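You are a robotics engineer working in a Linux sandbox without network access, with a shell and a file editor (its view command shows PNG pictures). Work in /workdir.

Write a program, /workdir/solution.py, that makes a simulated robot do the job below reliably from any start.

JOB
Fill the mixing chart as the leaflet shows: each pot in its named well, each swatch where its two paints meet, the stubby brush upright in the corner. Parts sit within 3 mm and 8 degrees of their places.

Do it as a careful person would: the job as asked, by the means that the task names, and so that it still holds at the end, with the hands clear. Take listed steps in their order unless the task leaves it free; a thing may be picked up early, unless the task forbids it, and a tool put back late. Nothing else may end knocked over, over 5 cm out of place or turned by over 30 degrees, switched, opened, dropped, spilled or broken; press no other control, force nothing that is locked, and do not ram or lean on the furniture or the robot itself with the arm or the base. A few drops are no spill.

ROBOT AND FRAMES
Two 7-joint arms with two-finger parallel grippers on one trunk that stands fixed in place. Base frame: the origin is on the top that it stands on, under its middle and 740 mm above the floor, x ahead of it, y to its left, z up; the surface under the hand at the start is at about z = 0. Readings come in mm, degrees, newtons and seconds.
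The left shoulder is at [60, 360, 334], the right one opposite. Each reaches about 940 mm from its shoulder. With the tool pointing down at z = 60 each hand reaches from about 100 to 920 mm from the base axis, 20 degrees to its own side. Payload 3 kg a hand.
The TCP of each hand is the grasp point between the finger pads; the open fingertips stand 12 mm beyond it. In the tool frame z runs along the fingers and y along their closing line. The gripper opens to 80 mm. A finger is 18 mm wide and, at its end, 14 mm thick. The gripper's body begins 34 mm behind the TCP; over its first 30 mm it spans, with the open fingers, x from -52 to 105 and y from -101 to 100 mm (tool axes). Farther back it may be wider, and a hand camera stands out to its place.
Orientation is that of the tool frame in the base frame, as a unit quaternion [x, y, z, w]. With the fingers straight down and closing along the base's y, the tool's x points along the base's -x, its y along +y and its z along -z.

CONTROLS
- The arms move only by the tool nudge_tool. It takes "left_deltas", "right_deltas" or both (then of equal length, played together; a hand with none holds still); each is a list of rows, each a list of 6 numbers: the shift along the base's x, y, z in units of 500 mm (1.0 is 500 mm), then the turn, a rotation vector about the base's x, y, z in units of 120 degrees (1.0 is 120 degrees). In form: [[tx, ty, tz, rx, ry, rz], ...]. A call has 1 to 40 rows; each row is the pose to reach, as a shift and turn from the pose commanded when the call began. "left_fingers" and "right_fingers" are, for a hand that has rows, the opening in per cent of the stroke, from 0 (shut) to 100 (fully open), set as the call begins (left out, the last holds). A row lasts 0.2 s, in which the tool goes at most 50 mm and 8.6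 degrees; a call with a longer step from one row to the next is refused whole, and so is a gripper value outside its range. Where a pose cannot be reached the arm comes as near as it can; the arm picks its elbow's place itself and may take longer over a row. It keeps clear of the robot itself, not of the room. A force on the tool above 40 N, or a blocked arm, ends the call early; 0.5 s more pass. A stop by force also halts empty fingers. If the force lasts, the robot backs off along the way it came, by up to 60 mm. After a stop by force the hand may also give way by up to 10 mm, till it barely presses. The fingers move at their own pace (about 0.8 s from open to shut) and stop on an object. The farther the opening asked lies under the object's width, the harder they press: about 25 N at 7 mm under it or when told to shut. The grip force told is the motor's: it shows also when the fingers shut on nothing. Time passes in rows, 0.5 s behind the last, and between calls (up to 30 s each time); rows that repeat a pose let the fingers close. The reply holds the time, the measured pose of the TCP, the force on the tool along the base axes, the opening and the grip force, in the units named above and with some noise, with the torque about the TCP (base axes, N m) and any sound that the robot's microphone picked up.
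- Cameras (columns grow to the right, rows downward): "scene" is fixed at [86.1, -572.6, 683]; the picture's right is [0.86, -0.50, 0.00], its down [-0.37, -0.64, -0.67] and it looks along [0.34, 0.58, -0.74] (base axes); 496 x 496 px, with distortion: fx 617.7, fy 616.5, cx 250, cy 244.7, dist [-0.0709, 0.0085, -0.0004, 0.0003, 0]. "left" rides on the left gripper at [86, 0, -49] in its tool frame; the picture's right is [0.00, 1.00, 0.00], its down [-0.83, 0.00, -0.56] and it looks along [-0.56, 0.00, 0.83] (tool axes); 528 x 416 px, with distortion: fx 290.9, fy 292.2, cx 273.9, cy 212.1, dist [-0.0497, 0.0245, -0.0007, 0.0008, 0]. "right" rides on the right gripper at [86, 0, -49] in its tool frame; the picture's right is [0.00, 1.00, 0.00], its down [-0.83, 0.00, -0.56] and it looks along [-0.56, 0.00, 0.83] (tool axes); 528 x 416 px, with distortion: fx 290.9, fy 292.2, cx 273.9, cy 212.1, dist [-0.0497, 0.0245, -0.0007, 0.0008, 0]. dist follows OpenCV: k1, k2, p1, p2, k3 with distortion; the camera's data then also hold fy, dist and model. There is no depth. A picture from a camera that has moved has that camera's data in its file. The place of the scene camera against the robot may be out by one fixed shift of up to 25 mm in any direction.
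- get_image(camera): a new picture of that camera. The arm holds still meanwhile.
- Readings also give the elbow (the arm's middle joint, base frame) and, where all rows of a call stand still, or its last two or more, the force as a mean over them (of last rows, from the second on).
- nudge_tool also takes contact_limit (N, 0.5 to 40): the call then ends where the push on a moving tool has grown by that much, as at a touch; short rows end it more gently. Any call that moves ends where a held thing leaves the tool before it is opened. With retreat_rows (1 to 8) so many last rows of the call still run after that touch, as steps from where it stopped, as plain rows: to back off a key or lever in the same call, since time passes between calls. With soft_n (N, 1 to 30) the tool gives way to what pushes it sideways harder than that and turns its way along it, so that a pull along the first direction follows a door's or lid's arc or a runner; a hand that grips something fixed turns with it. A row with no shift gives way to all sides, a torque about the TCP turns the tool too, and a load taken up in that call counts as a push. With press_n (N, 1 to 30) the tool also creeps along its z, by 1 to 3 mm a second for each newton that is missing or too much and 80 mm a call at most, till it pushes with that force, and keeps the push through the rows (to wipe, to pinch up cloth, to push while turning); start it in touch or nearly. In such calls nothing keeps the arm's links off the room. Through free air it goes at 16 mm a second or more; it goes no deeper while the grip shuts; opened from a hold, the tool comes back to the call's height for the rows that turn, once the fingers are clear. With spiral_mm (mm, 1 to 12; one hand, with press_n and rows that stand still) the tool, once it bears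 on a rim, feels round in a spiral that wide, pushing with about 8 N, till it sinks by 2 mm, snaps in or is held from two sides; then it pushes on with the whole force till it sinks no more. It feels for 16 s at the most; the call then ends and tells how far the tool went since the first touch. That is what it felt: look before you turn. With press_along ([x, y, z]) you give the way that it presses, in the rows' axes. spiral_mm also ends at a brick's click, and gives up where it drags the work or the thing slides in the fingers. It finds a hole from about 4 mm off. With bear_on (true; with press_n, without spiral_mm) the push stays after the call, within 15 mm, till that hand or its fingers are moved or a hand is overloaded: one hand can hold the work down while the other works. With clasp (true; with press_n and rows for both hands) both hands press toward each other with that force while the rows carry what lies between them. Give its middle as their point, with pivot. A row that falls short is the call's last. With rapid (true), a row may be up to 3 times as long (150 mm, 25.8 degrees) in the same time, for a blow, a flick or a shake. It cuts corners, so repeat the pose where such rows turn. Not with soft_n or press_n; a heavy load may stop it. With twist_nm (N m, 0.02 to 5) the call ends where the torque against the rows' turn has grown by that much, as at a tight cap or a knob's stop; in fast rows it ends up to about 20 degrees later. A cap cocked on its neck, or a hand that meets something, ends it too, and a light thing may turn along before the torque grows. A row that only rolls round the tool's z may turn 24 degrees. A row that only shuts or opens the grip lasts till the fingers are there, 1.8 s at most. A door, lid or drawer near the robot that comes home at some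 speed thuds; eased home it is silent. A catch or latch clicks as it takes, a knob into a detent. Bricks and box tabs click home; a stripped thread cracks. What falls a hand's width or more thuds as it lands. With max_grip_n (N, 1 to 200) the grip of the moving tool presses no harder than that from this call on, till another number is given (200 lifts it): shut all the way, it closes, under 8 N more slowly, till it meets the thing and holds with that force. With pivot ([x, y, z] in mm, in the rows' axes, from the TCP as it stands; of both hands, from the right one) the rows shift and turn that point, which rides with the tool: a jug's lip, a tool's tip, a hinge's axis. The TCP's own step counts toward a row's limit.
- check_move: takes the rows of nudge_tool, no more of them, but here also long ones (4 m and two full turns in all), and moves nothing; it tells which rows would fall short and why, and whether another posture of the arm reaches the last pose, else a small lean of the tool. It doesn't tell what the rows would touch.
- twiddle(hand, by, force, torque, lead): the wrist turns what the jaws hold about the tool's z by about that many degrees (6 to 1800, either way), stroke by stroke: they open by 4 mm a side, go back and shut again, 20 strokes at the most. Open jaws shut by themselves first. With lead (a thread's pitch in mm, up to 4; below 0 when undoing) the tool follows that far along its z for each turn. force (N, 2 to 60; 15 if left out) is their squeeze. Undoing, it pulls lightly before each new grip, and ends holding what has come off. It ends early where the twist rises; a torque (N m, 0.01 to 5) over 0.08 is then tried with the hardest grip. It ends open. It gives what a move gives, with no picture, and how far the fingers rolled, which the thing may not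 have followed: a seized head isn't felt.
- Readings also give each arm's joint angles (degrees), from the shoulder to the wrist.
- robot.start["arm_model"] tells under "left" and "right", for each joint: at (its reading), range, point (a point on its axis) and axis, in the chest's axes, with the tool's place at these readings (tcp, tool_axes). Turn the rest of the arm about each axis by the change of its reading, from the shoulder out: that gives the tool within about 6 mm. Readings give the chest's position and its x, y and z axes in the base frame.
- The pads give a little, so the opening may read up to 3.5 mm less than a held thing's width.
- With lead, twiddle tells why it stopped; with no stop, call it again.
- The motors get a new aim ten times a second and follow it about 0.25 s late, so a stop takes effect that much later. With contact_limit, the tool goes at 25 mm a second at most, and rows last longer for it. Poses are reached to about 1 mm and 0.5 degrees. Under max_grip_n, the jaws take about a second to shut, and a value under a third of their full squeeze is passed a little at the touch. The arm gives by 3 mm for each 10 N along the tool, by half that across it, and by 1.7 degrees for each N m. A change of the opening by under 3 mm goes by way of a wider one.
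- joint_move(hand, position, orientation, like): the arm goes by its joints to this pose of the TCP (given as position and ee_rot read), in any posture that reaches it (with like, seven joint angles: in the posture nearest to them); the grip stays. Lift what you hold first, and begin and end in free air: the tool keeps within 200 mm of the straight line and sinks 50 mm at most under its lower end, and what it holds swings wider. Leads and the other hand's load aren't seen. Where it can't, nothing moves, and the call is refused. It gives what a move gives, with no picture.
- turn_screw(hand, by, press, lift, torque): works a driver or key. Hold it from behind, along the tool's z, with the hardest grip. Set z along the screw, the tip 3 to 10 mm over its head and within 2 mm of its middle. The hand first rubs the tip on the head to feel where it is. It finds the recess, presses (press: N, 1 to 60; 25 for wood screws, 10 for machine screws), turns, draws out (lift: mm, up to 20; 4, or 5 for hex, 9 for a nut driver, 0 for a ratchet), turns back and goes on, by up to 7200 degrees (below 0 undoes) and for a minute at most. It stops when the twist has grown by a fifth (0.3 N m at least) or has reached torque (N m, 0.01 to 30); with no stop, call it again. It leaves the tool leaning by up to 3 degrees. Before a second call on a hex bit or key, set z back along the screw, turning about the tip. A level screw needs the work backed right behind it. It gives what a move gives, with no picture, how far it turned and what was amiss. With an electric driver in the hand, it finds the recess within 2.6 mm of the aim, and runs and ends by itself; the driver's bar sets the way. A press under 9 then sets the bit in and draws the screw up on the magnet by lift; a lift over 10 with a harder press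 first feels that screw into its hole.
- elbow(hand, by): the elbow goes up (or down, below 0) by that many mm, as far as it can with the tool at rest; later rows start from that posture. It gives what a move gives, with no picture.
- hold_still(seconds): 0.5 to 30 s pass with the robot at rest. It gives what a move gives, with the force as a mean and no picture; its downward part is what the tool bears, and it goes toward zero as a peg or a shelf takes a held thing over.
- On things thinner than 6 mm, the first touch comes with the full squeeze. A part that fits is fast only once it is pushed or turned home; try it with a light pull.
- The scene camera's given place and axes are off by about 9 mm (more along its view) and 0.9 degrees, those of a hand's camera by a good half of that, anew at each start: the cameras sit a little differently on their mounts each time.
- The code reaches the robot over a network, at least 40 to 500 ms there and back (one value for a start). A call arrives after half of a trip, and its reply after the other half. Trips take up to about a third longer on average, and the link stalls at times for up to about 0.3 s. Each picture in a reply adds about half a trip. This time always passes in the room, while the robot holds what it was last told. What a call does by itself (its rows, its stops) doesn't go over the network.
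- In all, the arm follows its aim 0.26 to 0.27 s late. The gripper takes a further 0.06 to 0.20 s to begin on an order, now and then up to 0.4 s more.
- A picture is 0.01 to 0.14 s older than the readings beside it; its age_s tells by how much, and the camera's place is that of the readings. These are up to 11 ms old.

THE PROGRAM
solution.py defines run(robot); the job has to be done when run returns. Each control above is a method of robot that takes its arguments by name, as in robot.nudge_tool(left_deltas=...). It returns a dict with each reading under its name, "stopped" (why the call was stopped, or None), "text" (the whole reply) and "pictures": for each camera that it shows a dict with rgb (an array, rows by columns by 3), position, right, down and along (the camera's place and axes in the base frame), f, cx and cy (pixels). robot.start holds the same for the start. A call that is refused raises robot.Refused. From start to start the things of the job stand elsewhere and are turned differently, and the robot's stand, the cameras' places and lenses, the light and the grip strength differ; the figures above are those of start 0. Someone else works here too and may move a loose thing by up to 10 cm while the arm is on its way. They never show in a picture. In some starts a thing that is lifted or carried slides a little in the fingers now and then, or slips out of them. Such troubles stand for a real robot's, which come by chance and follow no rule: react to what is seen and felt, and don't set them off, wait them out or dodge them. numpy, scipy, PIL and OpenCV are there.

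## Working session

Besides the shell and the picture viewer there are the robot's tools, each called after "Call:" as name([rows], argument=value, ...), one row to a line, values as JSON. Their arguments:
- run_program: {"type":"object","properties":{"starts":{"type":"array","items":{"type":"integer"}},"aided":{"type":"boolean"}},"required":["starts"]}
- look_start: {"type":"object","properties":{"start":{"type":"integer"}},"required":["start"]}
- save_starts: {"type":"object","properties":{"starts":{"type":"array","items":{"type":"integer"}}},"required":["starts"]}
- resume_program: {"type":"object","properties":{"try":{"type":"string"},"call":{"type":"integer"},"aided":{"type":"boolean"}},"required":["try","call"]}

Start 0 reads:
t: 0.0
left_position: [573.2, 320.8, 277.6]
left_ee_rot: [0.0, 1.0, 0.0, 0.0]
left_contact_force: [0.4, -0.5, 0.1]
left_ft_torque: [0.01, -0.02, 0.03]
left_width: 80.1
left_grip_force: 0.0
left_joint angles: [3.4, -2.0, 1.0, 129.4, 0.0, 52.5, 4.3]
left_elbow: [131.1, 354.2, 654.0]
right_position: [544.5, -130.6, 307.9]
right_ee_rot: [0.0, 1.0, 0.0, 0.0]
right_contact_force: [0.3, 0.0, -0.2]
right_ft_torque: [0.0, -0.01, -0.06]
right_width: 79.9
right_grip_force: 0.1
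right_joint angles: [20.3, -0.6, 5.1, 122.9, 0.1, 57.6, 25.3]
right_elbow: [130.1, -325.2, 652.8]
chest position: [-0.1, 0.1, 334.0]
chest axes: [[1.0, 0.0, 0.0], [0.0, 1.0, 0.0], [0.0, 0.0, 1.0]]
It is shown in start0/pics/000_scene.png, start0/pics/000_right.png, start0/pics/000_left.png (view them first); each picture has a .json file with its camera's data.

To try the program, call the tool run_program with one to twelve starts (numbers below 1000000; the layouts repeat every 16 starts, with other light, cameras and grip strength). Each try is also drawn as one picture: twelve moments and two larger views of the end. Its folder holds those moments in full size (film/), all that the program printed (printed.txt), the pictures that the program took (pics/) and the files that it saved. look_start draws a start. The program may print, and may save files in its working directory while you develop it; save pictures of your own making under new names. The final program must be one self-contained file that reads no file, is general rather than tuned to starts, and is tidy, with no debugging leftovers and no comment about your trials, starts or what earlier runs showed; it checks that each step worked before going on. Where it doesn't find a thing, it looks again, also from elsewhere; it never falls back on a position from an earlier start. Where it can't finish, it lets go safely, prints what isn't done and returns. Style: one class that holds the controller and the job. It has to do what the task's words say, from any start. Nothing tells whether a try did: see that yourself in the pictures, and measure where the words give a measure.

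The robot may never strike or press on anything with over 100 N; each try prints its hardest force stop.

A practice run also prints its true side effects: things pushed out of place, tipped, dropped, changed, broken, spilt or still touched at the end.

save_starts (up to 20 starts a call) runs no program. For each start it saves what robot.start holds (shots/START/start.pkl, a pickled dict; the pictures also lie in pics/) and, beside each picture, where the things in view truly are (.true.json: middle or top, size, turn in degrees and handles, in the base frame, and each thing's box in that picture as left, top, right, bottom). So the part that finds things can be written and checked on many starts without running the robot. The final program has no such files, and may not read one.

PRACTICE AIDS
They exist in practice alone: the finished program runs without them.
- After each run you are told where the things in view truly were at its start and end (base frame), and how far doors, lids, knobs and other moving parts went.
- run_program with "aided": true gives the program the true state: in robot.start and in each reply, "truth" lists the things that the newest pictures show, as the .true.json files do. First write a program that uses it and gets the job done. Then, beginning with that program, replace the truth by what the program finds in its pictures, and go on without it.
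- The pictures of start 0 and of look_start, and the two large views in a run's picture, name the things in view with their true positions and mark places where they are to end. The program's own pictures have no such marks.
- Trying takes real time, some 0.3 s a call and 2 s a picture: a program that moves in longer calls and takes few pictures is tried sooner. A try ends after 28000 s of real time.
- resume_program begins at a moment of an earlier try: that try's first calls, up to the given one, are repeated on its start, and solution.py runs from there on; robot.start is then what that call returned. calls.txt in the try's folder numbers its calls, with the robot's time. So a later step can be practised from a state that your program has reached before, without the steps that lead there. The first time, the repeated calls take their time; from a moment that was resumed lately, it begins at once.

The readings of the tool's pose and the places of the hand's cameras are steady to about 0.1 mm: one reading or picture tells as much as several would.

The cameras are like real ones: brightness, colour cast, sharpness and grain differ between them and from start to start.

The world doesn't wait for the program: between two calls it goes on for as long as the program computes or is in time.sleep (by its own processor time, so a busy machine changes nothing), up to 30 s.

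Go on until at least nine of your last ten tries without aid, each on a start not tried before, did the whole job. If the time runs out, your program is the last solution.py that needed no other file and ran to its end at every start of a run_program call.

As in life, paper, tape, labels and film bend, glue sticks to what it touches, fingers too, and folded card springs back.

```bash
cd /workdir; ls -laR . | head -60; cat start0/pics/*.json; nproc; python3 -c "import cv2, numpy, scipy; print(cv2.__version__, numpy.__version__, scipy.__version__)"
```

```text
.:
total 16
drwxr-xr-x  4 agent agent 4096 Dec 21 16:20 .
drwxr-xr-x 22 root  root  4096 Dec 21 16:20 ..
drwxr-xr-x  2 agent agent 4096 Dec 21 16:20 pics
drwxr-xr-x  3 agent agent 4096 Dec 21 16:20 start0

./pics:
total 8
drwxr-xr-x 2 agent agent 4096 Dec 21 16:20 .
drwxr-xr-x 4 agent agent 4096 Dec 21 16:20 ..

./start0:
total 12
drwxr-xr-x 3 agent agent 4096 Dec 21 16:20 .
drwxr-xr-x 4 agent agent 4096 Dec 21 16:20 ..
drwxr-xr-x 2 agent agent 4096 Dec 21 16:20 pics

./start0/pics:
total 884
drwxr-xr-x 2 agent agent   4096 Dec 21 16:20 .
drwxr-xr-x 3 agent agent   4096 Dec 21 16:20 ..
-rw-r--r-- 1 agent agent    269 Jan  1  1970 000_left.json
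-rw-r--r-- 1 agent agent 279329 Jan  1  1970 000_left.png
-rw-r--r-- 1 agent agent    273 Jan  1  1970 000_right.json
-rw-r--r-- 1 agent agent 251677 Jan  1  1970 000_right.png
-rw-r--r-- 1 agent agent    274 Jan  1  1970 000_scene.json
-rw-r--r-- 1 agent agent 345144 Jan  1  1970 000_scene.png
{"position": [487.4, 319.9, 327.2], "right": [0.0008, 1.0, -0.001], "down": [0.8273, -0.0, 0.5618], "along": [0.5618, -0.0013, -0.8273], "f": 290.9, "cx": 273.9, "cy": 212.1, "fy": 292.2, "dist": [-0.0497, 0.0245, -0.0007, 0.0008, 0], "model": "radial", "age_s": 0.074}{"position": [458.7, -130.8, 357.6], "right": [0.0005, 1.0, -0.0012], "down": [0.8272, 0.0002, 0.5619], "along": [0.5619, -0.0013, -0.8272], "f": 290.9, "cx": 273.9, "cy": 212.1, "fy": 292.2, "dist": [-0.0497, 0.0245, -0.0007, 0.0008, 0], "model": "radial", "age_s": 0.083}{"position": [86.1, -572.6, 683.0], "right": [0.8637, -0.5039, 0.0], "down": [-0.3732, -0.6397, -0.6719], "along": [0.3386, 0.5804, -0.7406], "f": 617.7, "cx": 250.0, "cy": 244.7, "fy": 616.5, "dist": [-0.0709, 0.0085, -0.0004, 0.0003, 0], "model": "radial", "age_s": 0.085}2
4.12.0 2.3.5 1.16.1
```

View /workdir/start0/pics/000_scene.png

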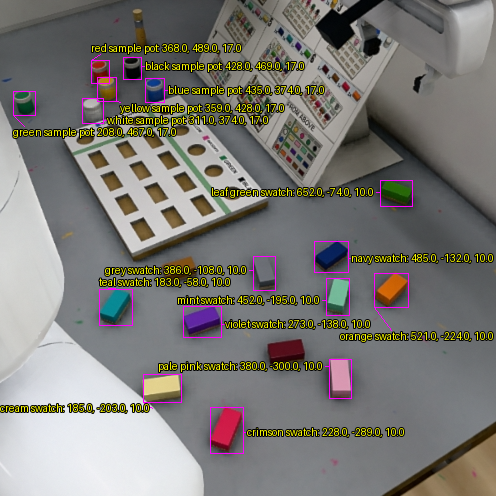

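View /workdir/start0/pics/000_right.png

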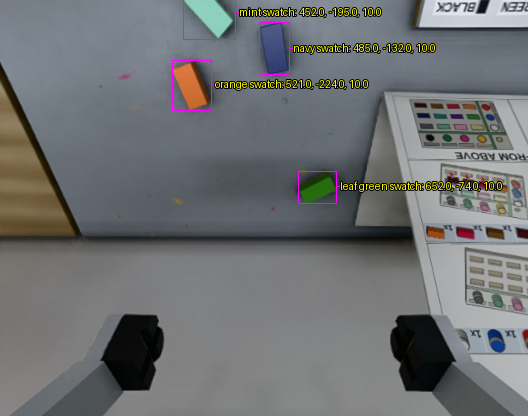

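View /workdir/start0/pics/000_left.png

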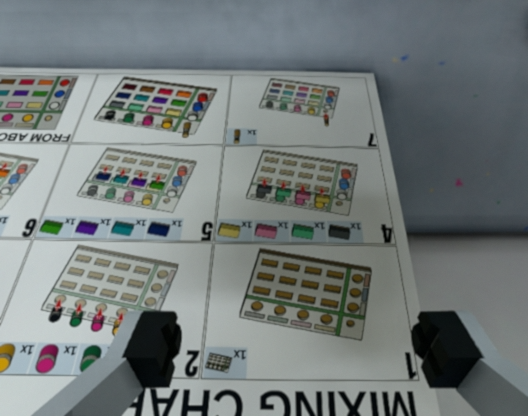

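Call:
save_starts(starts=[0,1,2,3,4,5,6,7,8,9,10,11,12,13,14,15])

```text
shots/0: start.pkl, pics/000_scene.true.json, pics/000_right.true.json, pics/000_left.true.json
shots/1: start.pkl, pics/000_scene.true.json, pics/000_right.true.json, pics/000_left.true.json
shots/2: start.pkl, pics/000_scene.true.json, pics/000_right.true.json, pics/000_left.true.json
shots/3: start.pkl, pics/000_scene.true.json, pics/000_right.true.json, pics/000_left.true.json
shots/4: start.pkl, pics/000_scene.true.json, pics/000_right.true.json, pics/000_left.true.json
shots/5: start.pkl, pics/000_scene.true.json, pics/000_right.true.json, pics/000_left.true.json
shots/6: start.pkl, pics/000_scene.true.json, pics/000_right.true.json, pics/000_left.true.json
shots/7: start.pkl, pics/000_scene.true.json, pics/000_right.true.json, pics/000_left.true.json
shots/8: start.pkl, pics/000_scene.true.json, pics/000_right.true.json, pics/000_left.true.json
shots/9: start.pkl, pics/000_scene.true.json, pics/000_right.true.json, pics/000_left.true.json
shots/10: start.pkl, pics/000_scene.true.json, pics/000_right.true.json, pics/000_left.true.json
shots/11: start.pkl, pics/000_scene.true.json, pics/000_right.true.json, pics/000_left.true.json
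shots/12: start.pkl, pics/000_scene.true.json, pics/000_right.true.json, pics/000_left.true.json
shots/13: start.pkl, pics/000_scene.true.json, pics/000_right.true.json, pics/000_left.true.json
shots/14: start.pkl, pics/000_scene.true.json, pics/000_right.true.json, pics/000_left.true.json
shots/15: start.pkl, pics/000_scene.true.json, pics/000_right.true.json, pics/000_left.true.json
```

Call:
look_start(start=1)

```text
t: 0.0
left_position: [531.4, 410.9, 242.3]
left_ee_rot: [0.0, 1.0, 0.0, 0.0]
left_contact_force: [-0.5, -0.5, -0.3]
left_ft_torque: [0.0, 0.01, 0.03]
left_width: 79.9
left_grip_force: 0.0
left_joint angles: [-8.0, -5.4, 1.8, 139.3, 0.2, 46.1, -6.3]
left_elbow: [112.5, 363.1, 656.9]
right_position: [610.7, -166.3, 264.8]
right_ee_rot: [0.0, 1.0, 0.0, 0.0]
right_contact_force: [-1.0, -1.2, 0.3]
right_ft_torque: [0.01, 0.0, -0.03]
right_width: 80.0
right_grip_force: 0.1
right_joint angles: [14.3, 10.1, 5.3, 115.9, -1.1, 54.0, 20.2]
right_elbow: [190.8, -319.1, 630.7]
chest position: [0.1, -0.1, 334.1]
chest axes: [[1.0, 0.0, 0.0], [0.0, 1.0, 0.0], [0.0, 0.0, 1.0]]
head pan, tilt: [16.5, 56.3]
pictures: runs/002_start1/pics/000_scene.png, runs/002_start1/pics/000_right.png, runs/002_start1/pics/000_left.png
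```

```bash
cd /workdir; ls -R shots/0; cat shots/0/pics/000_scene.true.json; echo; cat shots/0/pics/000_left.true.json; echo; python3 -c "
import pickle
d=pickle.load(open('shots/0/start.pkl','rb'))
for k,v in d.items():
    if k=='pictures':
        for c,p in v.items(): print(c,{kk:(vv if kk!='rgb' else vv.shape) for kk,vv in p.items()})
    else: print(k,':',v)
"
```

```text
shots/0:
pics
start.pkl

shots/0/pics:
000_left.json
000_left.png
000_left.true.json
000_right.json
000_right.png
000_right.true.json
000_scene.json
000_scene.png
000_scene.true.json
{"time_s": 0.0, "things": [{"name": "yellow sample pot", "centre": [359.0, 428.0, 17.0], "size": [30.0, 30.0, 35.0], "yaw": -100.0, "tilt": 0, "foot_top_z": [0.0, 35.0], "box": [97, 77, 116, 101]}, {"name": "green sample pot", "centre": [208.0, 467.0, 17.0], "size": [30.0, 30.0, 35.0], "yaw": -47.0, "tilt": 0, "foot_top_z": [0.0, 35.0], "box": [13, 91, 35, 115]}, {"name": "black sample pot", "centre": [428.0, 469.0, 17.0], "size": [30.0, 30.0, 35.0], "yaw": -155.0, "tilt": 0, "foot_top_z": [0.0, 35.0], "box": [123, 57, 141, 79]}, {"name": "white sample pot", "centre": [311.0, 374.0, 17.0], "size": [30.0, 30.0, 35.0], "yaw": -149.0, "tilt": 0, "foot_top_z": [0.0, 35.0], "box": [82, 98, 103, 123]}, {"name": "blue sample pot", "centre": [435.0, 374.0, 17.0], "size": [30.0, 30.0, 35.0], "yaw": 80.0, "tilt": 0, "foot_top_z": [0.0, 35.0], "box": [145, 78, 164, 102]}, {"name": "red sample pot", "centre": [368.0, 489.0, 17.0], "size": [30.0, 30.0, 35.0], "yaw": -121.0, "tilt": 0, "foot_top_z": [0.0, 35.0], "box": [91, 60, 109, 83]}, {"name": "cream swatch", "centre": [185.0, -203.0, 10.0], "size": [44.0, 22.0, 20.0], "yaw": -21.0, "tilt": 0, "foot_top_z": [0.0, 20.0], "box": [143, 374, 181, 402]}, {"name": "pale pink swatch",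 "centre": [380.0, -300.0, 10.0], "size": [44.0, 22.0, 20.0], "yaw": 59.0, "tilt": 0, "foot_top_z": [0.0, 20.0], "box": [329, 359, 351, 398]}, {"name": "mint swatch", "centre": [452.0, -195.0, 10.0], "size": [44.0, 22.0, 20.0], "yaw": -137.0, "tilt": 0, "foot_top_z": [0.0, 21.0], "box": [326, 278, 349, 315]}, {"name": "grey swatch", "centre": [386.0, -108.0, 10.0], "size": [44.0, 22.0, 20.0], "yaw": -108.0, "tilt": 0, "foot_top_z": [0.0, 20.0], "box": [253, 256, 275, 290]}, {"name": "leaf green swatch", "centre": [652.0, -74.0, 10.0], "size": [44.0, 22.0, 20.0], "yaw": 120.0, "tilt": 0, "foot_top_z": [0.0, 20.0], "box": [380, 180, 412, 206]}, {"name": "violet swatch", "centre": [273.0, -138.0, 10.0], "size": [44.0, 22.0, 20.0], "yaw": 173.0, "tilt": 0, "foot_top_z": [0.0, 20.0], "box": [183, 306, 221, 337]}, {"name": "teal swatch", "centre": [183.0, -58.0, 10.0], "size": [44.0, 22.0, 20.0], "yaw": -142.0, "tilt": 0, "foot_top_z": [0.0, 20.0], "box": [99, 289, 132, 325]}, {"name": "navy swatch", "centre": [485.0, -132.0, 10.0], "size": [44.0, 22.0, 20.0], "yaw": 10.0, "tilt": 0, "foot_top_z": [0.0, 20.0], "box": [314, 241, 348, 272]}, {"name": "orange swatch", "centre": [521.0, -224.0, 10.0], "size": [44.0, 22.0, 20.0], "yaw": -164.0, "tilt": 0, "foot_top_z": [0.0, 20.0], "box": [374, 273, 408, 307]}, {"name": "crimson swatch", "centre": [228.0, -289.0, 10.0], "size": [44.0, 22.0, 20.0], "yaw": 40.0, "tilt": 0, "foot_top_z": [0.0, 20.0], "box": [210, 407, 243, 453]}]}
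{"time_s": 0.0, "things": [{"name": "yellow sample pot", "centre": [359.0, 428.0, 17.0], "size": [30.0, 30.0, 35.0], "yaw": -100.0, "tilt": 0, "foot_top_z": [0.0, 35.0]}, {"name": "green sample pot", "centre": [208.0, 467.0, 17.0], "size": [30.0, 30.0, 35.0], "yaw": -47.0, "tilt": 0, "foot_top_z": [0.0, 35.0]}, {"name": "black sample pot", "centre": [428.0, 469.0, 17.0], "size": [30.0, 30.0, 35.0], "yaw": -155.0, "tilt": 0, "foot_top_z": [0.0, 35.0]}, {"name": "white sample pot", "centre": [311.0, 374.0, 17.0], "size": [30.0, 30.0, 35.0], "yaw": -149.0, "tilt": 0, "foot_top_z": [0.0, 35.0]}, {"name": "blue sample pot", "centre": [435.0, 374.0, 17.0], "size": [30.0, 30.0, 35.0], "yaw": 80.0, "tilt": 0, "foot_top_z": [0.0, 35.0]}, {"name": "red sample pot", "centre": [368.0, 489.0, 17.0], "size": [30.0, 30.0, 35.0], "yaw": -121.0, "tilt": 0, "foot_top_z": [0.0, 35.0]}, {"name": "cream swatch", "centre": [185.0, -203.0, 10.0], "size": [44.0, 22.0, 20.0], "yaw": -21.0, "tilt": 0, "foot_top_z": [0.0, 20.0]}, {"name": "pale pink swatch", "centre": [380.0, -300.0, 10.0], "size": [44.0, 22.0, 20.0], "yaw": 59.0, "tilt": 0, "foot_top_z": [0.0, 20.0]}, {"name": "mint swatch", "centre": [452.0, -195.0, 10.0], "size": [44.0, 22.0, 20.0], "yaw": -137.0, "tilt": 0, "foot_top_z": [0.0, 21.0]}, {"name": "grey swatch", "centre": [386.0, -108.0, 10.0], "size": [44.0, 22.0, 20.0], "yaw": -108.0, "tilt": 0, "foot_top_z": [0.0, 20.0]}, {"name": "leaf green swatch", "centre": [652.0, -74.0, 10.0], "size": [44.0, 22.0, 20.0], "yaw": 120.0, "tilt": 0, "foot_top_z": [0.0, 20.0]}, {"name": "violet swatch", "centre": [273.0, -138.0, 10.0], "size": [44.0, 22.0, 20.0], "yaw": 173.0, "tilt": 0, "foot_top_z": [0.0, 20.0]}, {"name": "teal swatch", "centre": [183.0, -58.0, 10.0], "size": [44.0, 22.0, 20.0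], "yaw": -142.0, "tilt": 0, "foot_top_z": [0.0, 20.0]}, {"name": "navy swatch", "centre": [485.0, -132.0, 10.0], "size": [44.0, 22.0, 20.0], "yaw": 10.0, "tilt": 0, "foot_top_z": [0.0, 20.0]}, {"name": "orange swatch", "centre": [521.0, -224.0, 10.0], "size": [44.0, 22.0, 20.0], "yaw": -164.0, "tilt": 0, "foot_top_z": [0.0, 20.0]}, {"name": "crimson swatch", "centre": [228.0, -289.0, 10.0], "size": [44.0, 22.0, 20.0], "yaw": 40.0, "tilt": 0, "foot_top_z": [0.0, 20.0]}]}
stopped : None
text : t: 0.0
left_position: [573.2, 320.8, 277.6]
left_ee_rot: [0.0, 1.0, 0.0, 0.0]
left_contact_force: [0.4, -0.5, 0.1]
left_ft_torque: [0.01, -0.02, 0.03]
left_width: 80.1
left_grip_force: 0.0
left_joint angles: [3.4, -2.0, 1.0, 129.4, 0.0, 52.5, 4.3]
left_elbow: [131.1, 354.2, 654.0]
right_position: [544.5, -130.6, 307.9]
right_ee_rot: [0.0, 1.0, 0.0, 0.0]
right_contact_force: [0.3, 0.0, -0.2]
right_ft_torque: [0.0, -0.01, -0.06]
right_width: 79.9
right_grip_force: 0.1
right_joint angles: [20.3, -0.6, 5.1, 122.9, 0.1, 57.6, 25.3]
right_elbow: [130.1, -325.2, 652.8]
chest position: [-0.1, 0.1, 334.0]
chest axes: [[1.0, 0.0, 0.0], [0.0, 1.0, 0.0], [0.0, 0.0, 1.0]]
t : 0.0
left_position : [573.2, 320.8, 277.6]
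left_ee_rot : [0.0, 1.0, 0.0, 0.0]
left_contact_force : [0.4, -0.5, 0.1]
left_ft_torque : [0.01, -0.02, 0.03]
left_width : 80.1
left_grip_force : 0.0
left_joint angles : [3.4, -2.0, 1.0, 129.4, 0.0, 52.5, 4.3]
left_elbow : [131.1, 354.2, 654.0]
right_position : [544.5, -130.6, 307.9]
right_ee_rot : [0.0, 1.0, 0.0, 0.0]
right_contact_force : [0.3, 0.0, -0.2]
right_ft_torque : [0.0, -0.01, -0.06]
right_width : 79.9
right_grip_force : 0.1
right_joint angles : [20.3, -0.6, 5.1, 122.9, 0.1, 57.6, 25.3]
right_elbow : [130.1, -325.2, 652.8]
chest position : [-0.1, 0.1, 334.0]
chest axes : [[1.0, 0.0, 0.0], [0.0, 1.0, 0.0], [0.0, 0.0, 1.0]]
scene {'position': array([  86.1, -572.6,  683. ]), 'right': array([ 0.8637, -0.5039,  0.    ]), 'down': array([-0.3732, -0.6397, -0.6719]), 'along': array([ 0.3386,  0.5804, -0.7406]), 'f': 617.7, 'cx': 250.0, 'cy': 244.7, 'fy': 616.5, 'dist': array([-0.0709,  0.0085, -0.0004,  0.0003,  0.    ]), 'model': 'radial', 'age_s': 0.085, 'rgb': (496, 496, 3)}
right {'position': array([ 458.7, -130.8,  357.6]), 'right': array([ 5.0e-04,  1.0e+00, -1.2e-03]), 'down': array([8.272e-01, 2.000e-04, 5.619e-01]), 'along': array([ 0.5619, -0.0013, -0.8272]), 'f': 290.9, 'cx': 273.9, 'cy': 212.1, 'fy': 292.2, 'dist': array([-0.0497,  0.0245, -0.0007,  0.0008,  0.    ]), 'model': 'radial', 'age_s': 0.083, 'rgb': (416, 528, 3)}
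left {'position': array([487.4, 319.9, 327.2]), 'right': array([ 8.e-04,  1.e+00, -1.e-03]), 'down': array([ 0.8273, -0.    ,  0.5618]), 'along': array([ 0.5618, -0.0013, -0.8273]), 'f': 290.9, 'cx': 273.9, 'cy': 212.1, 'fy': 292.2, 'dist': array([-0.0497,  0.0245, -0.0007,  0.0008,  0.    ]), 'model': 'radial', 'age_s': 0.074, 'rgb': (416, 528, 3)}
arm_model : {'left': {'at': [3.37, -1.99, 1.0, 129.45, 0.04, 52.55, 4.35], 'range': [[-164.0, 164.0], [-99.0, 99.0], [-164.0, 164.0], [6.0, 174.0], [-164.0, 164.0], [-33.0, 179.0], [-209.0, 119.0]], 'point': [[60.0, 360.0, 0.0], [60.0, 360.0, 0.0], [49.0, 360.6, 315.8], [131.2, 354.4, 318.7], [485.2, 327.4, 150.7], [485.2, 327.4, 150.7], [573.0, 320.8, 43.7]], 'axis': [[0.0, 0.0, -1.0], [0.0588, 0.9983, 0.0], [0.0347, -0.002, -0.9994], [0.0762, 0.9971, 0.0006], [-0.7916, 0.0601, 0.6081], [0.0757, 0.9971, 0.0], [0.0, -0.0001, 1.0]], 'slides': [False, False, False, False, False, False, False], 'tcp': [573.0, 320.8, -56.3], 'tool_axes': [[-1.0, 0.0, 0.0], [0.0, 1.0, 0.0001], [0.0, 0.0001, -1.0]]}, 'right': {'at': [20.29, -0.55, 5.05, 122.92, 0.05, 57.63, 25.31], 'range': [[-164.0, 164.0], [-99.0, 99.0], [-164.0, 164.0], [6.0, 174.0], [-164.0, 164.0], [-33.0, 179.0], [-209.0, 119.0]], 'point': [[60.0, -360.0, 0.0], [60.0, -360.0, 0.0], [57.2, -361.1, 316.0], [131.7, -325.7, 316.8], [464.8, -168.1, 180.9], [464.8, -168.1, 180.9], [544.4, -130.5, 73.9]], 'axis': [[0.0, 0.0, 1.0], [-0.3467, 0.938, 0.0], [-0.009, -0.0033, 1.0], [-0.428, 0.9038, -0.0008], [0.7636, 0.3611, -0.5354], [-0.4275, 0.904, 0.0], [0.0001, 0.0, -1.0]], 'slides': [False, False, False, False, False, False, False], 'tcp': [544.4, -130.5, -26.1], 'tool_axes': [[-1.0, -0.0001, -0.0001], [-0.0001, 1.0, 0.0], [0.0001, 0.0, -1.0]]}}
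```

```bash
cd /workdir; python3 -c "
import pickle,numpy as np,cv2
ims=[]
for s in range(16):
    d=pickle.load(open(f'shots/{s}/start.pkl','rb'))
    p=d['pictures']
    print(s,list(p.keys()),p['scene']['rgb'].shape,p['left']['rgb'].shape,p['scene']['position'],p['scene']['f'],p['left']['f'],d['left_position'],d['right_position'])
    im=cv2.resize(p['scene']['rgb'],(496,496)).copy()
    cv2.putText(im,str(s),(5,25),0,1,(255,255,0),2)
    ims.append(im)
for k in range(2):
    M=np.vstack([np.hstack(ims[k*8+i*4:k*8+i*4+4]) for i in range(2)])
    cv2.imwrite(f'pics/scenes{k}.png',M[:,:,::-1])
"
```

```text
0 ['scene', 'right', 'left'] (496, 496, 3) (416, 528, 3) [  86.1 -572.6  683. ] 617.7 290.9 [573.2, 320.8, 277.6] [544.5, -130.6, 307.9]
1 ['scene', 'right', 'left'] (496, 496, 3) (416, 528, 3) [-72.1  26.1 869.5] 246.8 290.9 [531.4, 410.9, 242.3] [610.7, -166.3, 264.8]
2 ['scene', 'right', 'left'] (496, 496, 3) (416, 528, 3) [ -24.4 -124.7 1065.9] 470.4 290.9 [560.5, 25.2, 298.7] [455.0, -494.0, 271.7]
3 ['scene', 'right', 'left'] (496, 496, 3) (416, 528, 3) [ -51.8 -134.9 1051.9] 484.1 290.9 [446.6, 290.6, 322.5] [549.8, -104.2, 336.3]
4 ['scene', 'right', 'left'] (496, 496, 3) (416, 528, 3) [   1.1 -107.  1073.6] 439.1 290.9 [493.7, 455.5, 255.6] [612.9, -98.4, 337.4]
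5 ['scene', 'right', 'left'] (496, 496, 3) (416, 528, 3) [   9.1   24.7 1054.3] 446.1 290.9 [452.5, 329.8, 330.4] [583.7, -111.9, 326.9]
6 ['scene', 'right', 'left'] (496, 496, 3) (416, 528, 3) [ -605.2 -1474.1  1363.4] 623.7 290.9 [587.0, 369.3, 303.3] [616.7, -238.6, 350.2]
7 ['scene', 'right', 'left'] (496, 496, 3) (416, 528, 3) [  78.5  -10.  1084.5] 513.8 290.9 [459.2, 490.4, 313.4] [539.6, 63.6, 318.2]
8 ['scene', 'right', 'left'] (496, 496, 3) (416, 528, 3) [ -71.9  -30.5 1070. ] 441.6 290.9 [616.7, 193.7, 294.6] [549.6, -350.9, 266.5]
9 ['scene', 'right', 'left'] (496, 496, 3) (416, 528, 3) [ -17.8   42.6 1097.2] 400.9 290.9 [500.6, 271.7, 249.0] [632.0, -113.9, 310.0]
10 ['scene', 'right', 'left'] (496, 496, 3) (416, 528, 3) [-89.8  14.7 853.3] 232.8 290.9 [422.2, 527.2, 347.6] [484.1, 32.0, 279.0]
11 ['scene', 'right', 'left'] (496, 496, 3) (416, 528, 3) [  84.1  148.7 1135.3] 538.2 290.9 [453.3, 473.2, 302.8] [610.2, -17.2, 343.1]
12 ['scene', 'right', 'left'] (496, 496, 3) (416, 528, 3) [-8.430e+01  4.000e-01  8.561e+02] 244.5 290.9 [496.2, 217.1, 317.7] [604.9, -252.6, 254.7]
13 ['scene', 'right', 'left'] (496, 496, 3) (416, 528, 3) [ -36.9    9.  1111.8] 470.4 290.9 [552.5, -88.5, 346.2] [386.3, -451.8, 283.5]
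14 ['scene', 'right', 'left'] (496, 496, 3) (416, 528, 3) [  17.4  -92.5 1009.9] 420.9 290.9 [536.7, 403.9, 283.5] [526.9, -84.4, 333.8]
15 ['scene', 'right', 'left'] (496, 496, 3) (416, 528, 3) [ -93.5   23.4 1064.3] 459.5 290.9 [482.9, 305.9, 288.2] [662.2, -108.1, 317.3]
```

View /workdir/pics/scenes0.png

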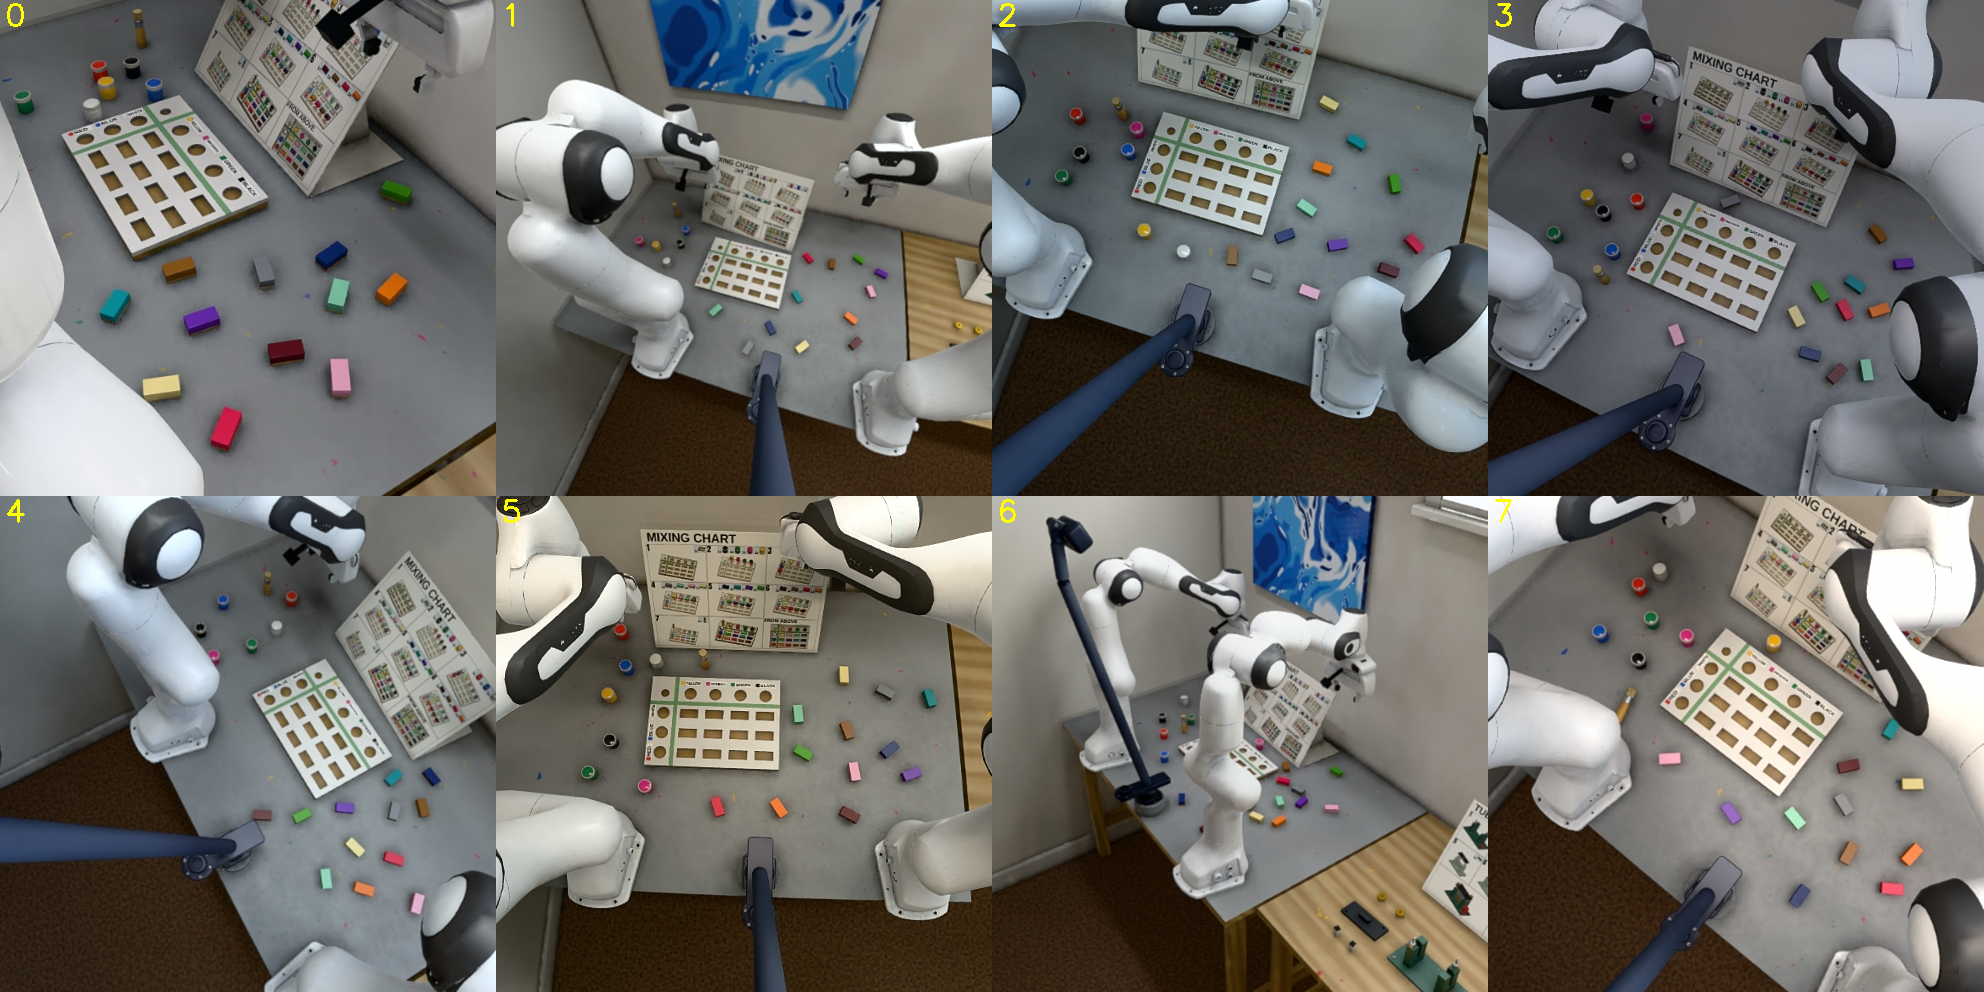

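View /workdir/pics/scenes1.png

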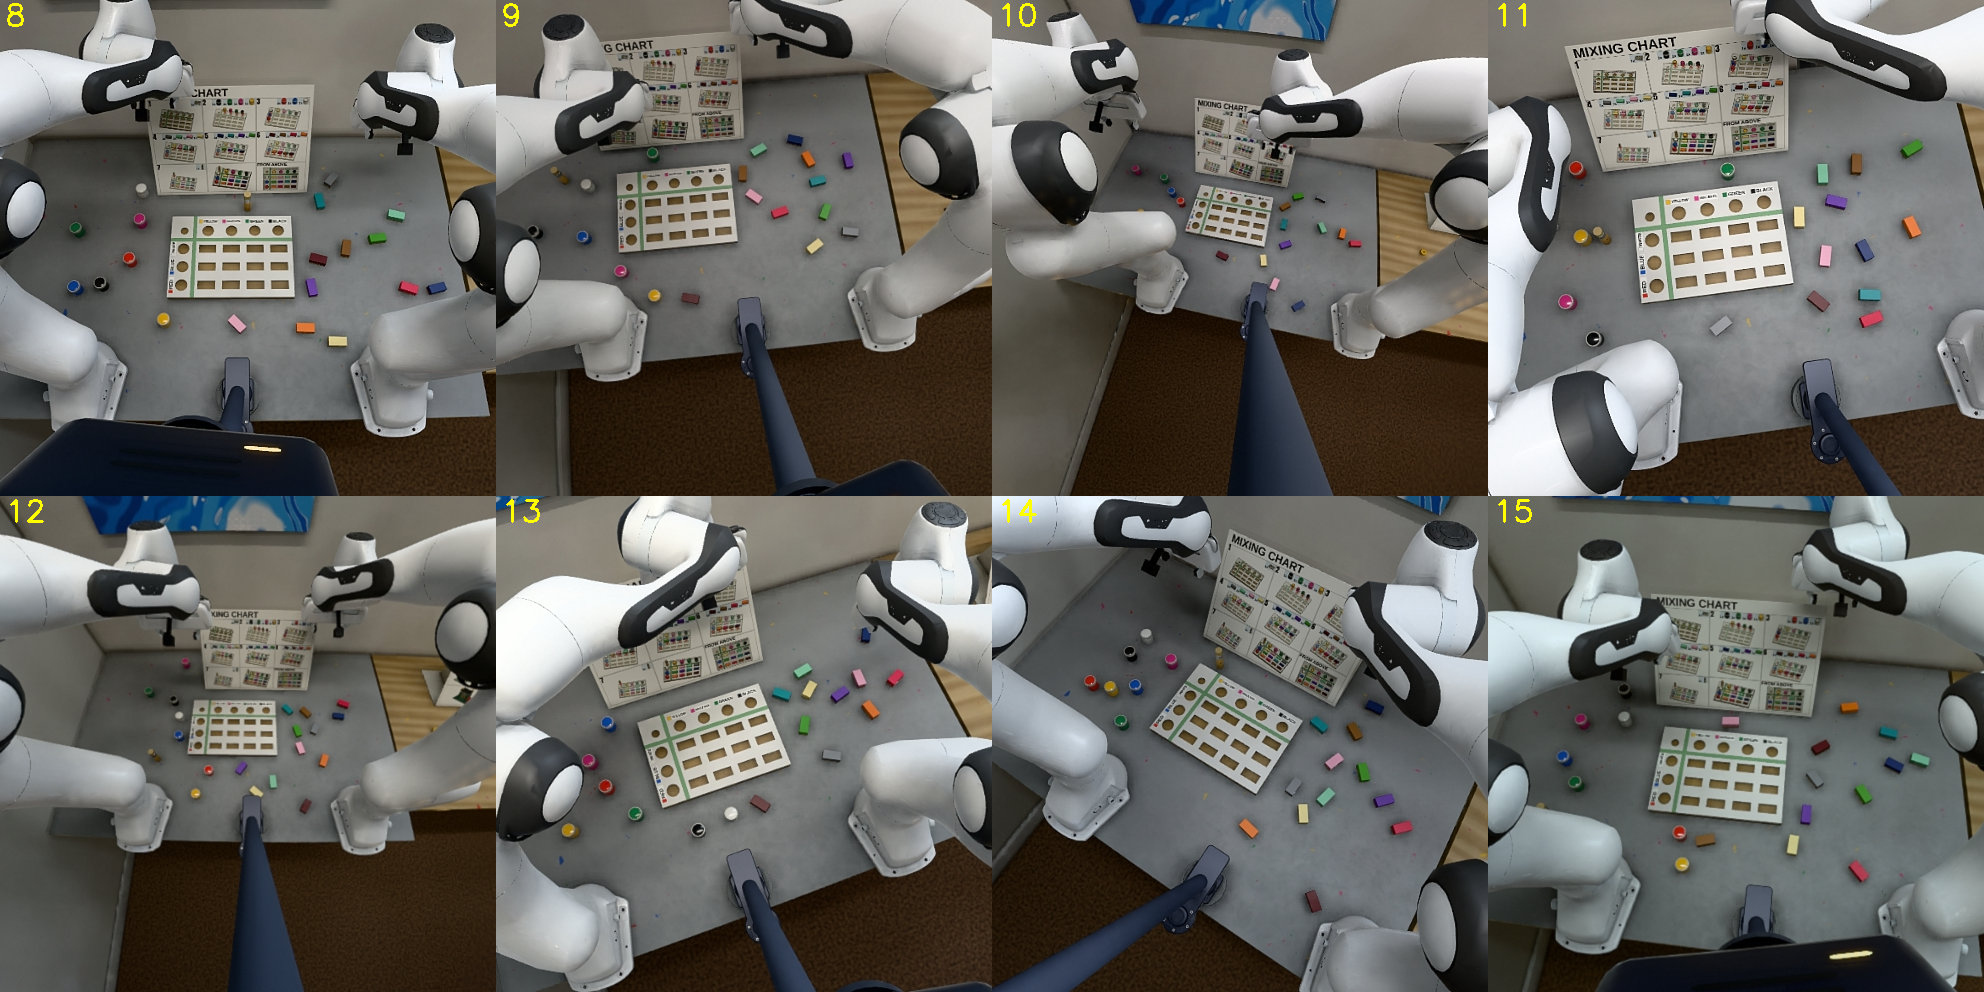

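```bash
cd /workdir; python3 -c "
import json
for s in range(16):
    T={}
    for c in ('scene','left','right'):
        for t in json.load(open(f'shots/{s}/pics/000_{c}.true.json'))['things']:
            T[t['name']]=t
    print(s,len(T),'; '.join(f\"{n.replace(' sample pot','P').replace(' swatch','')} {t['centre'][0]:.0f},{t['centre'][1]:.0f}\" + ('' if 'pot' in n or 'swatch' in n else str(t)) for n,t in T.items()))
"
```

```text
0 16 yellowP 359,428; greenP 208,467; blackP 428,469; whiteP 311,374; blueP 435,374; redP 368,489; cream 185,-203; pale pink 380,-300; mint 452,-195; grey 386,-108; leaf green 652,-74; violet 273,-138; teal 183,-58; navy 485,-132; orange 521,-224; crimson 228,-289
1 16 yellowP 356,554; magentaP 355,632; blackP 393,462; whiteP 298,474; blueP 464,467; cream 134,-92; pale pink 397,-307; mint 172,222; grey 82,78; leaf green 528,-257; violet 487,-346; teal 303,-44; navy 166,23; orange 275,-240; crimson 478,-57; brown 477,-153
2 16 yellowP 167,170; magentaP 402,275; greenP 234,402; blackP 301,383; whiteP 146,68; blueP 341,275; redP 394,431; cream 611,-152; pale pink 144,-227; mint 332,-170; grey 147,-117; leaf green 453,-355; violet 268,-261; teal 531,-243; navy 253,-139; orange 440,-180
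3 16 yellowP 318,410; magentaP 576,389; greenP 201,430; blackP 297,354; whiteP 449,372; blueP 221,285; redP 359,296; cream 256,-155; pale pink 110,65; mint 209,-335; grey 453,95; leaf green 332,-183; violet 476,-337; teal 381,-249; navy 192,-212; orange 345,-319
4 16 magentaP 200,483; greenP 309,464; blackP 207,579; whiteP 398,482; blueP 307,634; redP 487,550; cream 259,-135; pale pink 315,-314; mint 160,-163; grey 391,-109; leaf green 188,-9; violet 289,-43; teal 439,-38; navy 525,-83; orange 225,-226; crimson 325,-203
5 16 yellowP 411,387; magentaP 185,271; greenP 212,410; blackP 292,367; whiteP 508,276; blueP 488,350; redP 589,376; cream 489,-201; pale pink 240,-221; mint 380,-86; grey 448,-306; leaf green 282,-99; violet 239,-359; teal 435,-418; navy 298,-309; orange 148,-42
6 16 yellowP 512,381; magentaP 497,71; greenP 373,368; blackP 286,447; whiteP 427,517; blueP 165,205; redP 235,340; cream 255,-251; pale pink 482,-358; mint 362,-233; grey 452,-220; leaf green 627,-215; violet 421,-277; navy 102,-33; orange 302,-309; crimson 440,-151
7 16 yellowP 502,225; magentaP 393,384; greenP 377,475; blackP 286,434; whiteP 483,541; blueP 282,545; redP 425,554; cream 431,-194; pale pink 159,238; mint 223,-43; grey 308,-105; leaf green 617,-167; violet 150,67; teal 504,-92; navy 105,-144; orange 311,-275
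8 16 yellowP 178,182; magentaP 453,267; greenP 428,437; blackP 273,351; whiteP 549,271; blueP 263,416; redP 340,283; cream 125,-239; pale pink 171,4; mint 470,-430; grey 586,-261; leaf green 401,-370; violet 264,-185; teal 516,-222; navy 259,-508; orange 160,-163
9 16 yellowP 111,239; magentaP 184,324; greenP 516,225; blackP 317,561; whiteP 439,414; blueP 289,425; cream 204,-196; pale pink 363,-48; mint 503,-76; grey 235,-301; leaf green 300,-241; violet 448,-331; teal 393,-233; navy 527,-186; orange 462,-216; crimson 310,-114
10 16 magentaP 488,647; greenP 466,499; blueP 403,442; redP 363,387; cream 182,3; pale pink 102,-54; mint 369,-206; grey 512,-192; leaf green 498,-93; violet 265,-70; teal 352,-52; navy 41,-149; orange 360,-289; crimson 328,-343; brown 437,-45; maroon 169,161
11 16 yellowP 395,444; magentaP 259,485; greenP 503,115; blackP 175,434; whiteP 432,517; blueP 423,659; redP 553,446; cream 379,-25; pale pink 287,-67; mint 470,-93; grey 170,172; leaf green 505,-304; violet 404,-111; teal 192,-146; navy 287,-153; orange 325,-265
12 16 yellowP 93,185; magentaP 658,288; greenP 504,419; blackP 463,311; whiteP 388,278; blueP 308,270; redP 175,149; cream 103,-16; pale pink 267,-176; mint 141,-73; grey 348,-238; leaf green 338,-171; violet 189,37; teal 432,-138; navy 405,-337; orange 220,-258
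13 16 yellowP 256,349; magentaP 405,267; greenP 243,193; blackP 159,67; whiteP 170,-16; blueP 487,200; redP 329,243; cream 408,-309; pale pink 396,-442; mint 463,-312; grey 225,-292; leaf green 322,-260; violet 370,-378; teal 420,-237; navy 512,-517; orange 304,-433
14 16 yellowP 274,487; magentaP 428,400; greenP 211,401; blackP 388,511; whiteP 458,508; blueP 313,433; redP 258,544; cream 257,-109; pale pink 414,-110; mint 323,-135; grey 304,-57; leaf green 428,-185; violet 391,-260; teal 482,-30; navy 606,-130; orange 159,-19
15 16 yellowP 115,176; magentaP 459,504; greenP 283,471; blackP 565,411; whiteP 478,390; blueP 348,521; redP 187,194; cream 190,-70; pale pink 502,111; mint 441,-380; grey 363,-116; leaf green 334,-235; violet 268,-97; teal 512,-303; navy 420,-314; orange 579,-201
```

```bash
cd /workdir; python3 -c "
import pickle,numpy as np,cv2
for cam in ('left','right'):
  ims=[]
  for s in range(16):
    d=pickle.load(open(f'shots/{s}/start.pkl','rb'))
    p=d['pictures']
    im=p[cam]['rgb'][::-1,::-1].copy()
    cv2.putText(im,str(s),(5,25),0,1,(255,255,0),2)
    ims.append(im)
    if cam=='left': print(s,[k for k in d if k not in pickle.load(open('shots/0/start.pkl','rb'))],p['left']['cx'],p['left']['dist'],p['right']['f'],d['chest position'])
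  M=np.vstack([np.hstack(ims[i*4:i*4+4]) for i in range(4)])
  cv2.imwrite(f'pics/hands_{cam}.png',cv2.resize(M,None,fx=.85,fy=.85,interpolation=cv2.INTER_AREA)[:,:,::-1])
"
```

```text
0 [] 273.9 [-0.0497  0.0245 -0.0007  0.0008  0.    ] 290.9 [-0.1, 0.1, 334.0]
1 ['head pan, tilt'] 273.9 [-0.0497  0.0245 -0.0007  0.0008  0.    ] 290.9 [0.1, -0.1, 334.1]
2 [] 273.9 [-0.0497  0.0245 -0.0007  0.0008  0.    ] 290.9 [-0.0, 0.2, 334.0]
3 [] 273.9 [-0.0497  0.0245 -0.0007  0.0008  0.    ] 290.9 [0.1, -0.2, 334.2]
4 [] 273.9 [-0.0497  0.0245 -0.0007  0.0008  0.    ] 290.9 [0.0, -0.2, 334.0]
5 [] 273.9 [-0.0497  0.0245 -0.0007  0.0008  0.    ] 290.9 [0.1, 0.1, 334.0]
6 [] 273.9 [-0.0497  0.0245 -0.0007  0.0008  0.    ] 290.9 [-0.2, 0.1, 334.2]
7 [] 273.9 [-0.0497  0.0245 -0.0007  0.0008  0.    ] 290.9 [-0.1, 0.2, 334.0]
8 [] 273.9 [-0.0497  0.0245 -0.0007  0.0008  0.    ] 290.9 [0.1, -0.0, 333.8]
9 [] 273.9 [-0.0497  0.0245 -0.0007  0.0008  0.    ] 290.9 [0.0, -0.1, 334.0]
10 ['head pan, tilt'] 273.9 [-0.0497  0.0245 -0.0007  0.0008  0.    ] 290.9 [-0.1, 0.1, 334.1]
11 [] 273.9 [-0.0497  0.0245 -0.0007  0.0008  0.    ] 290.9 [0.0, 0.1, 334.1]
12 ['head pan, tilt'] 273.9 [-0.0497  0.0245 -0.0007  0.0008  0.    ] 290.9 [0.0, -0.0, 334.0]
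13 [] 273.9 [-0.0497  0.0245 -0.0007  0.0008  0.    ] 290.9 [-0.1, -0.1, 334.0]
14 [] 273.9 [-0.0497  0.0245 -0.0007  0.0008  0.    ] 290.9 [-0.0, -0.0, 334.0]
15 [] 273.9 [-0.0497  0.0245 -0.0007  0.0008  0.    ] 290.9 [-0.2, 0.1, 334.2]
```

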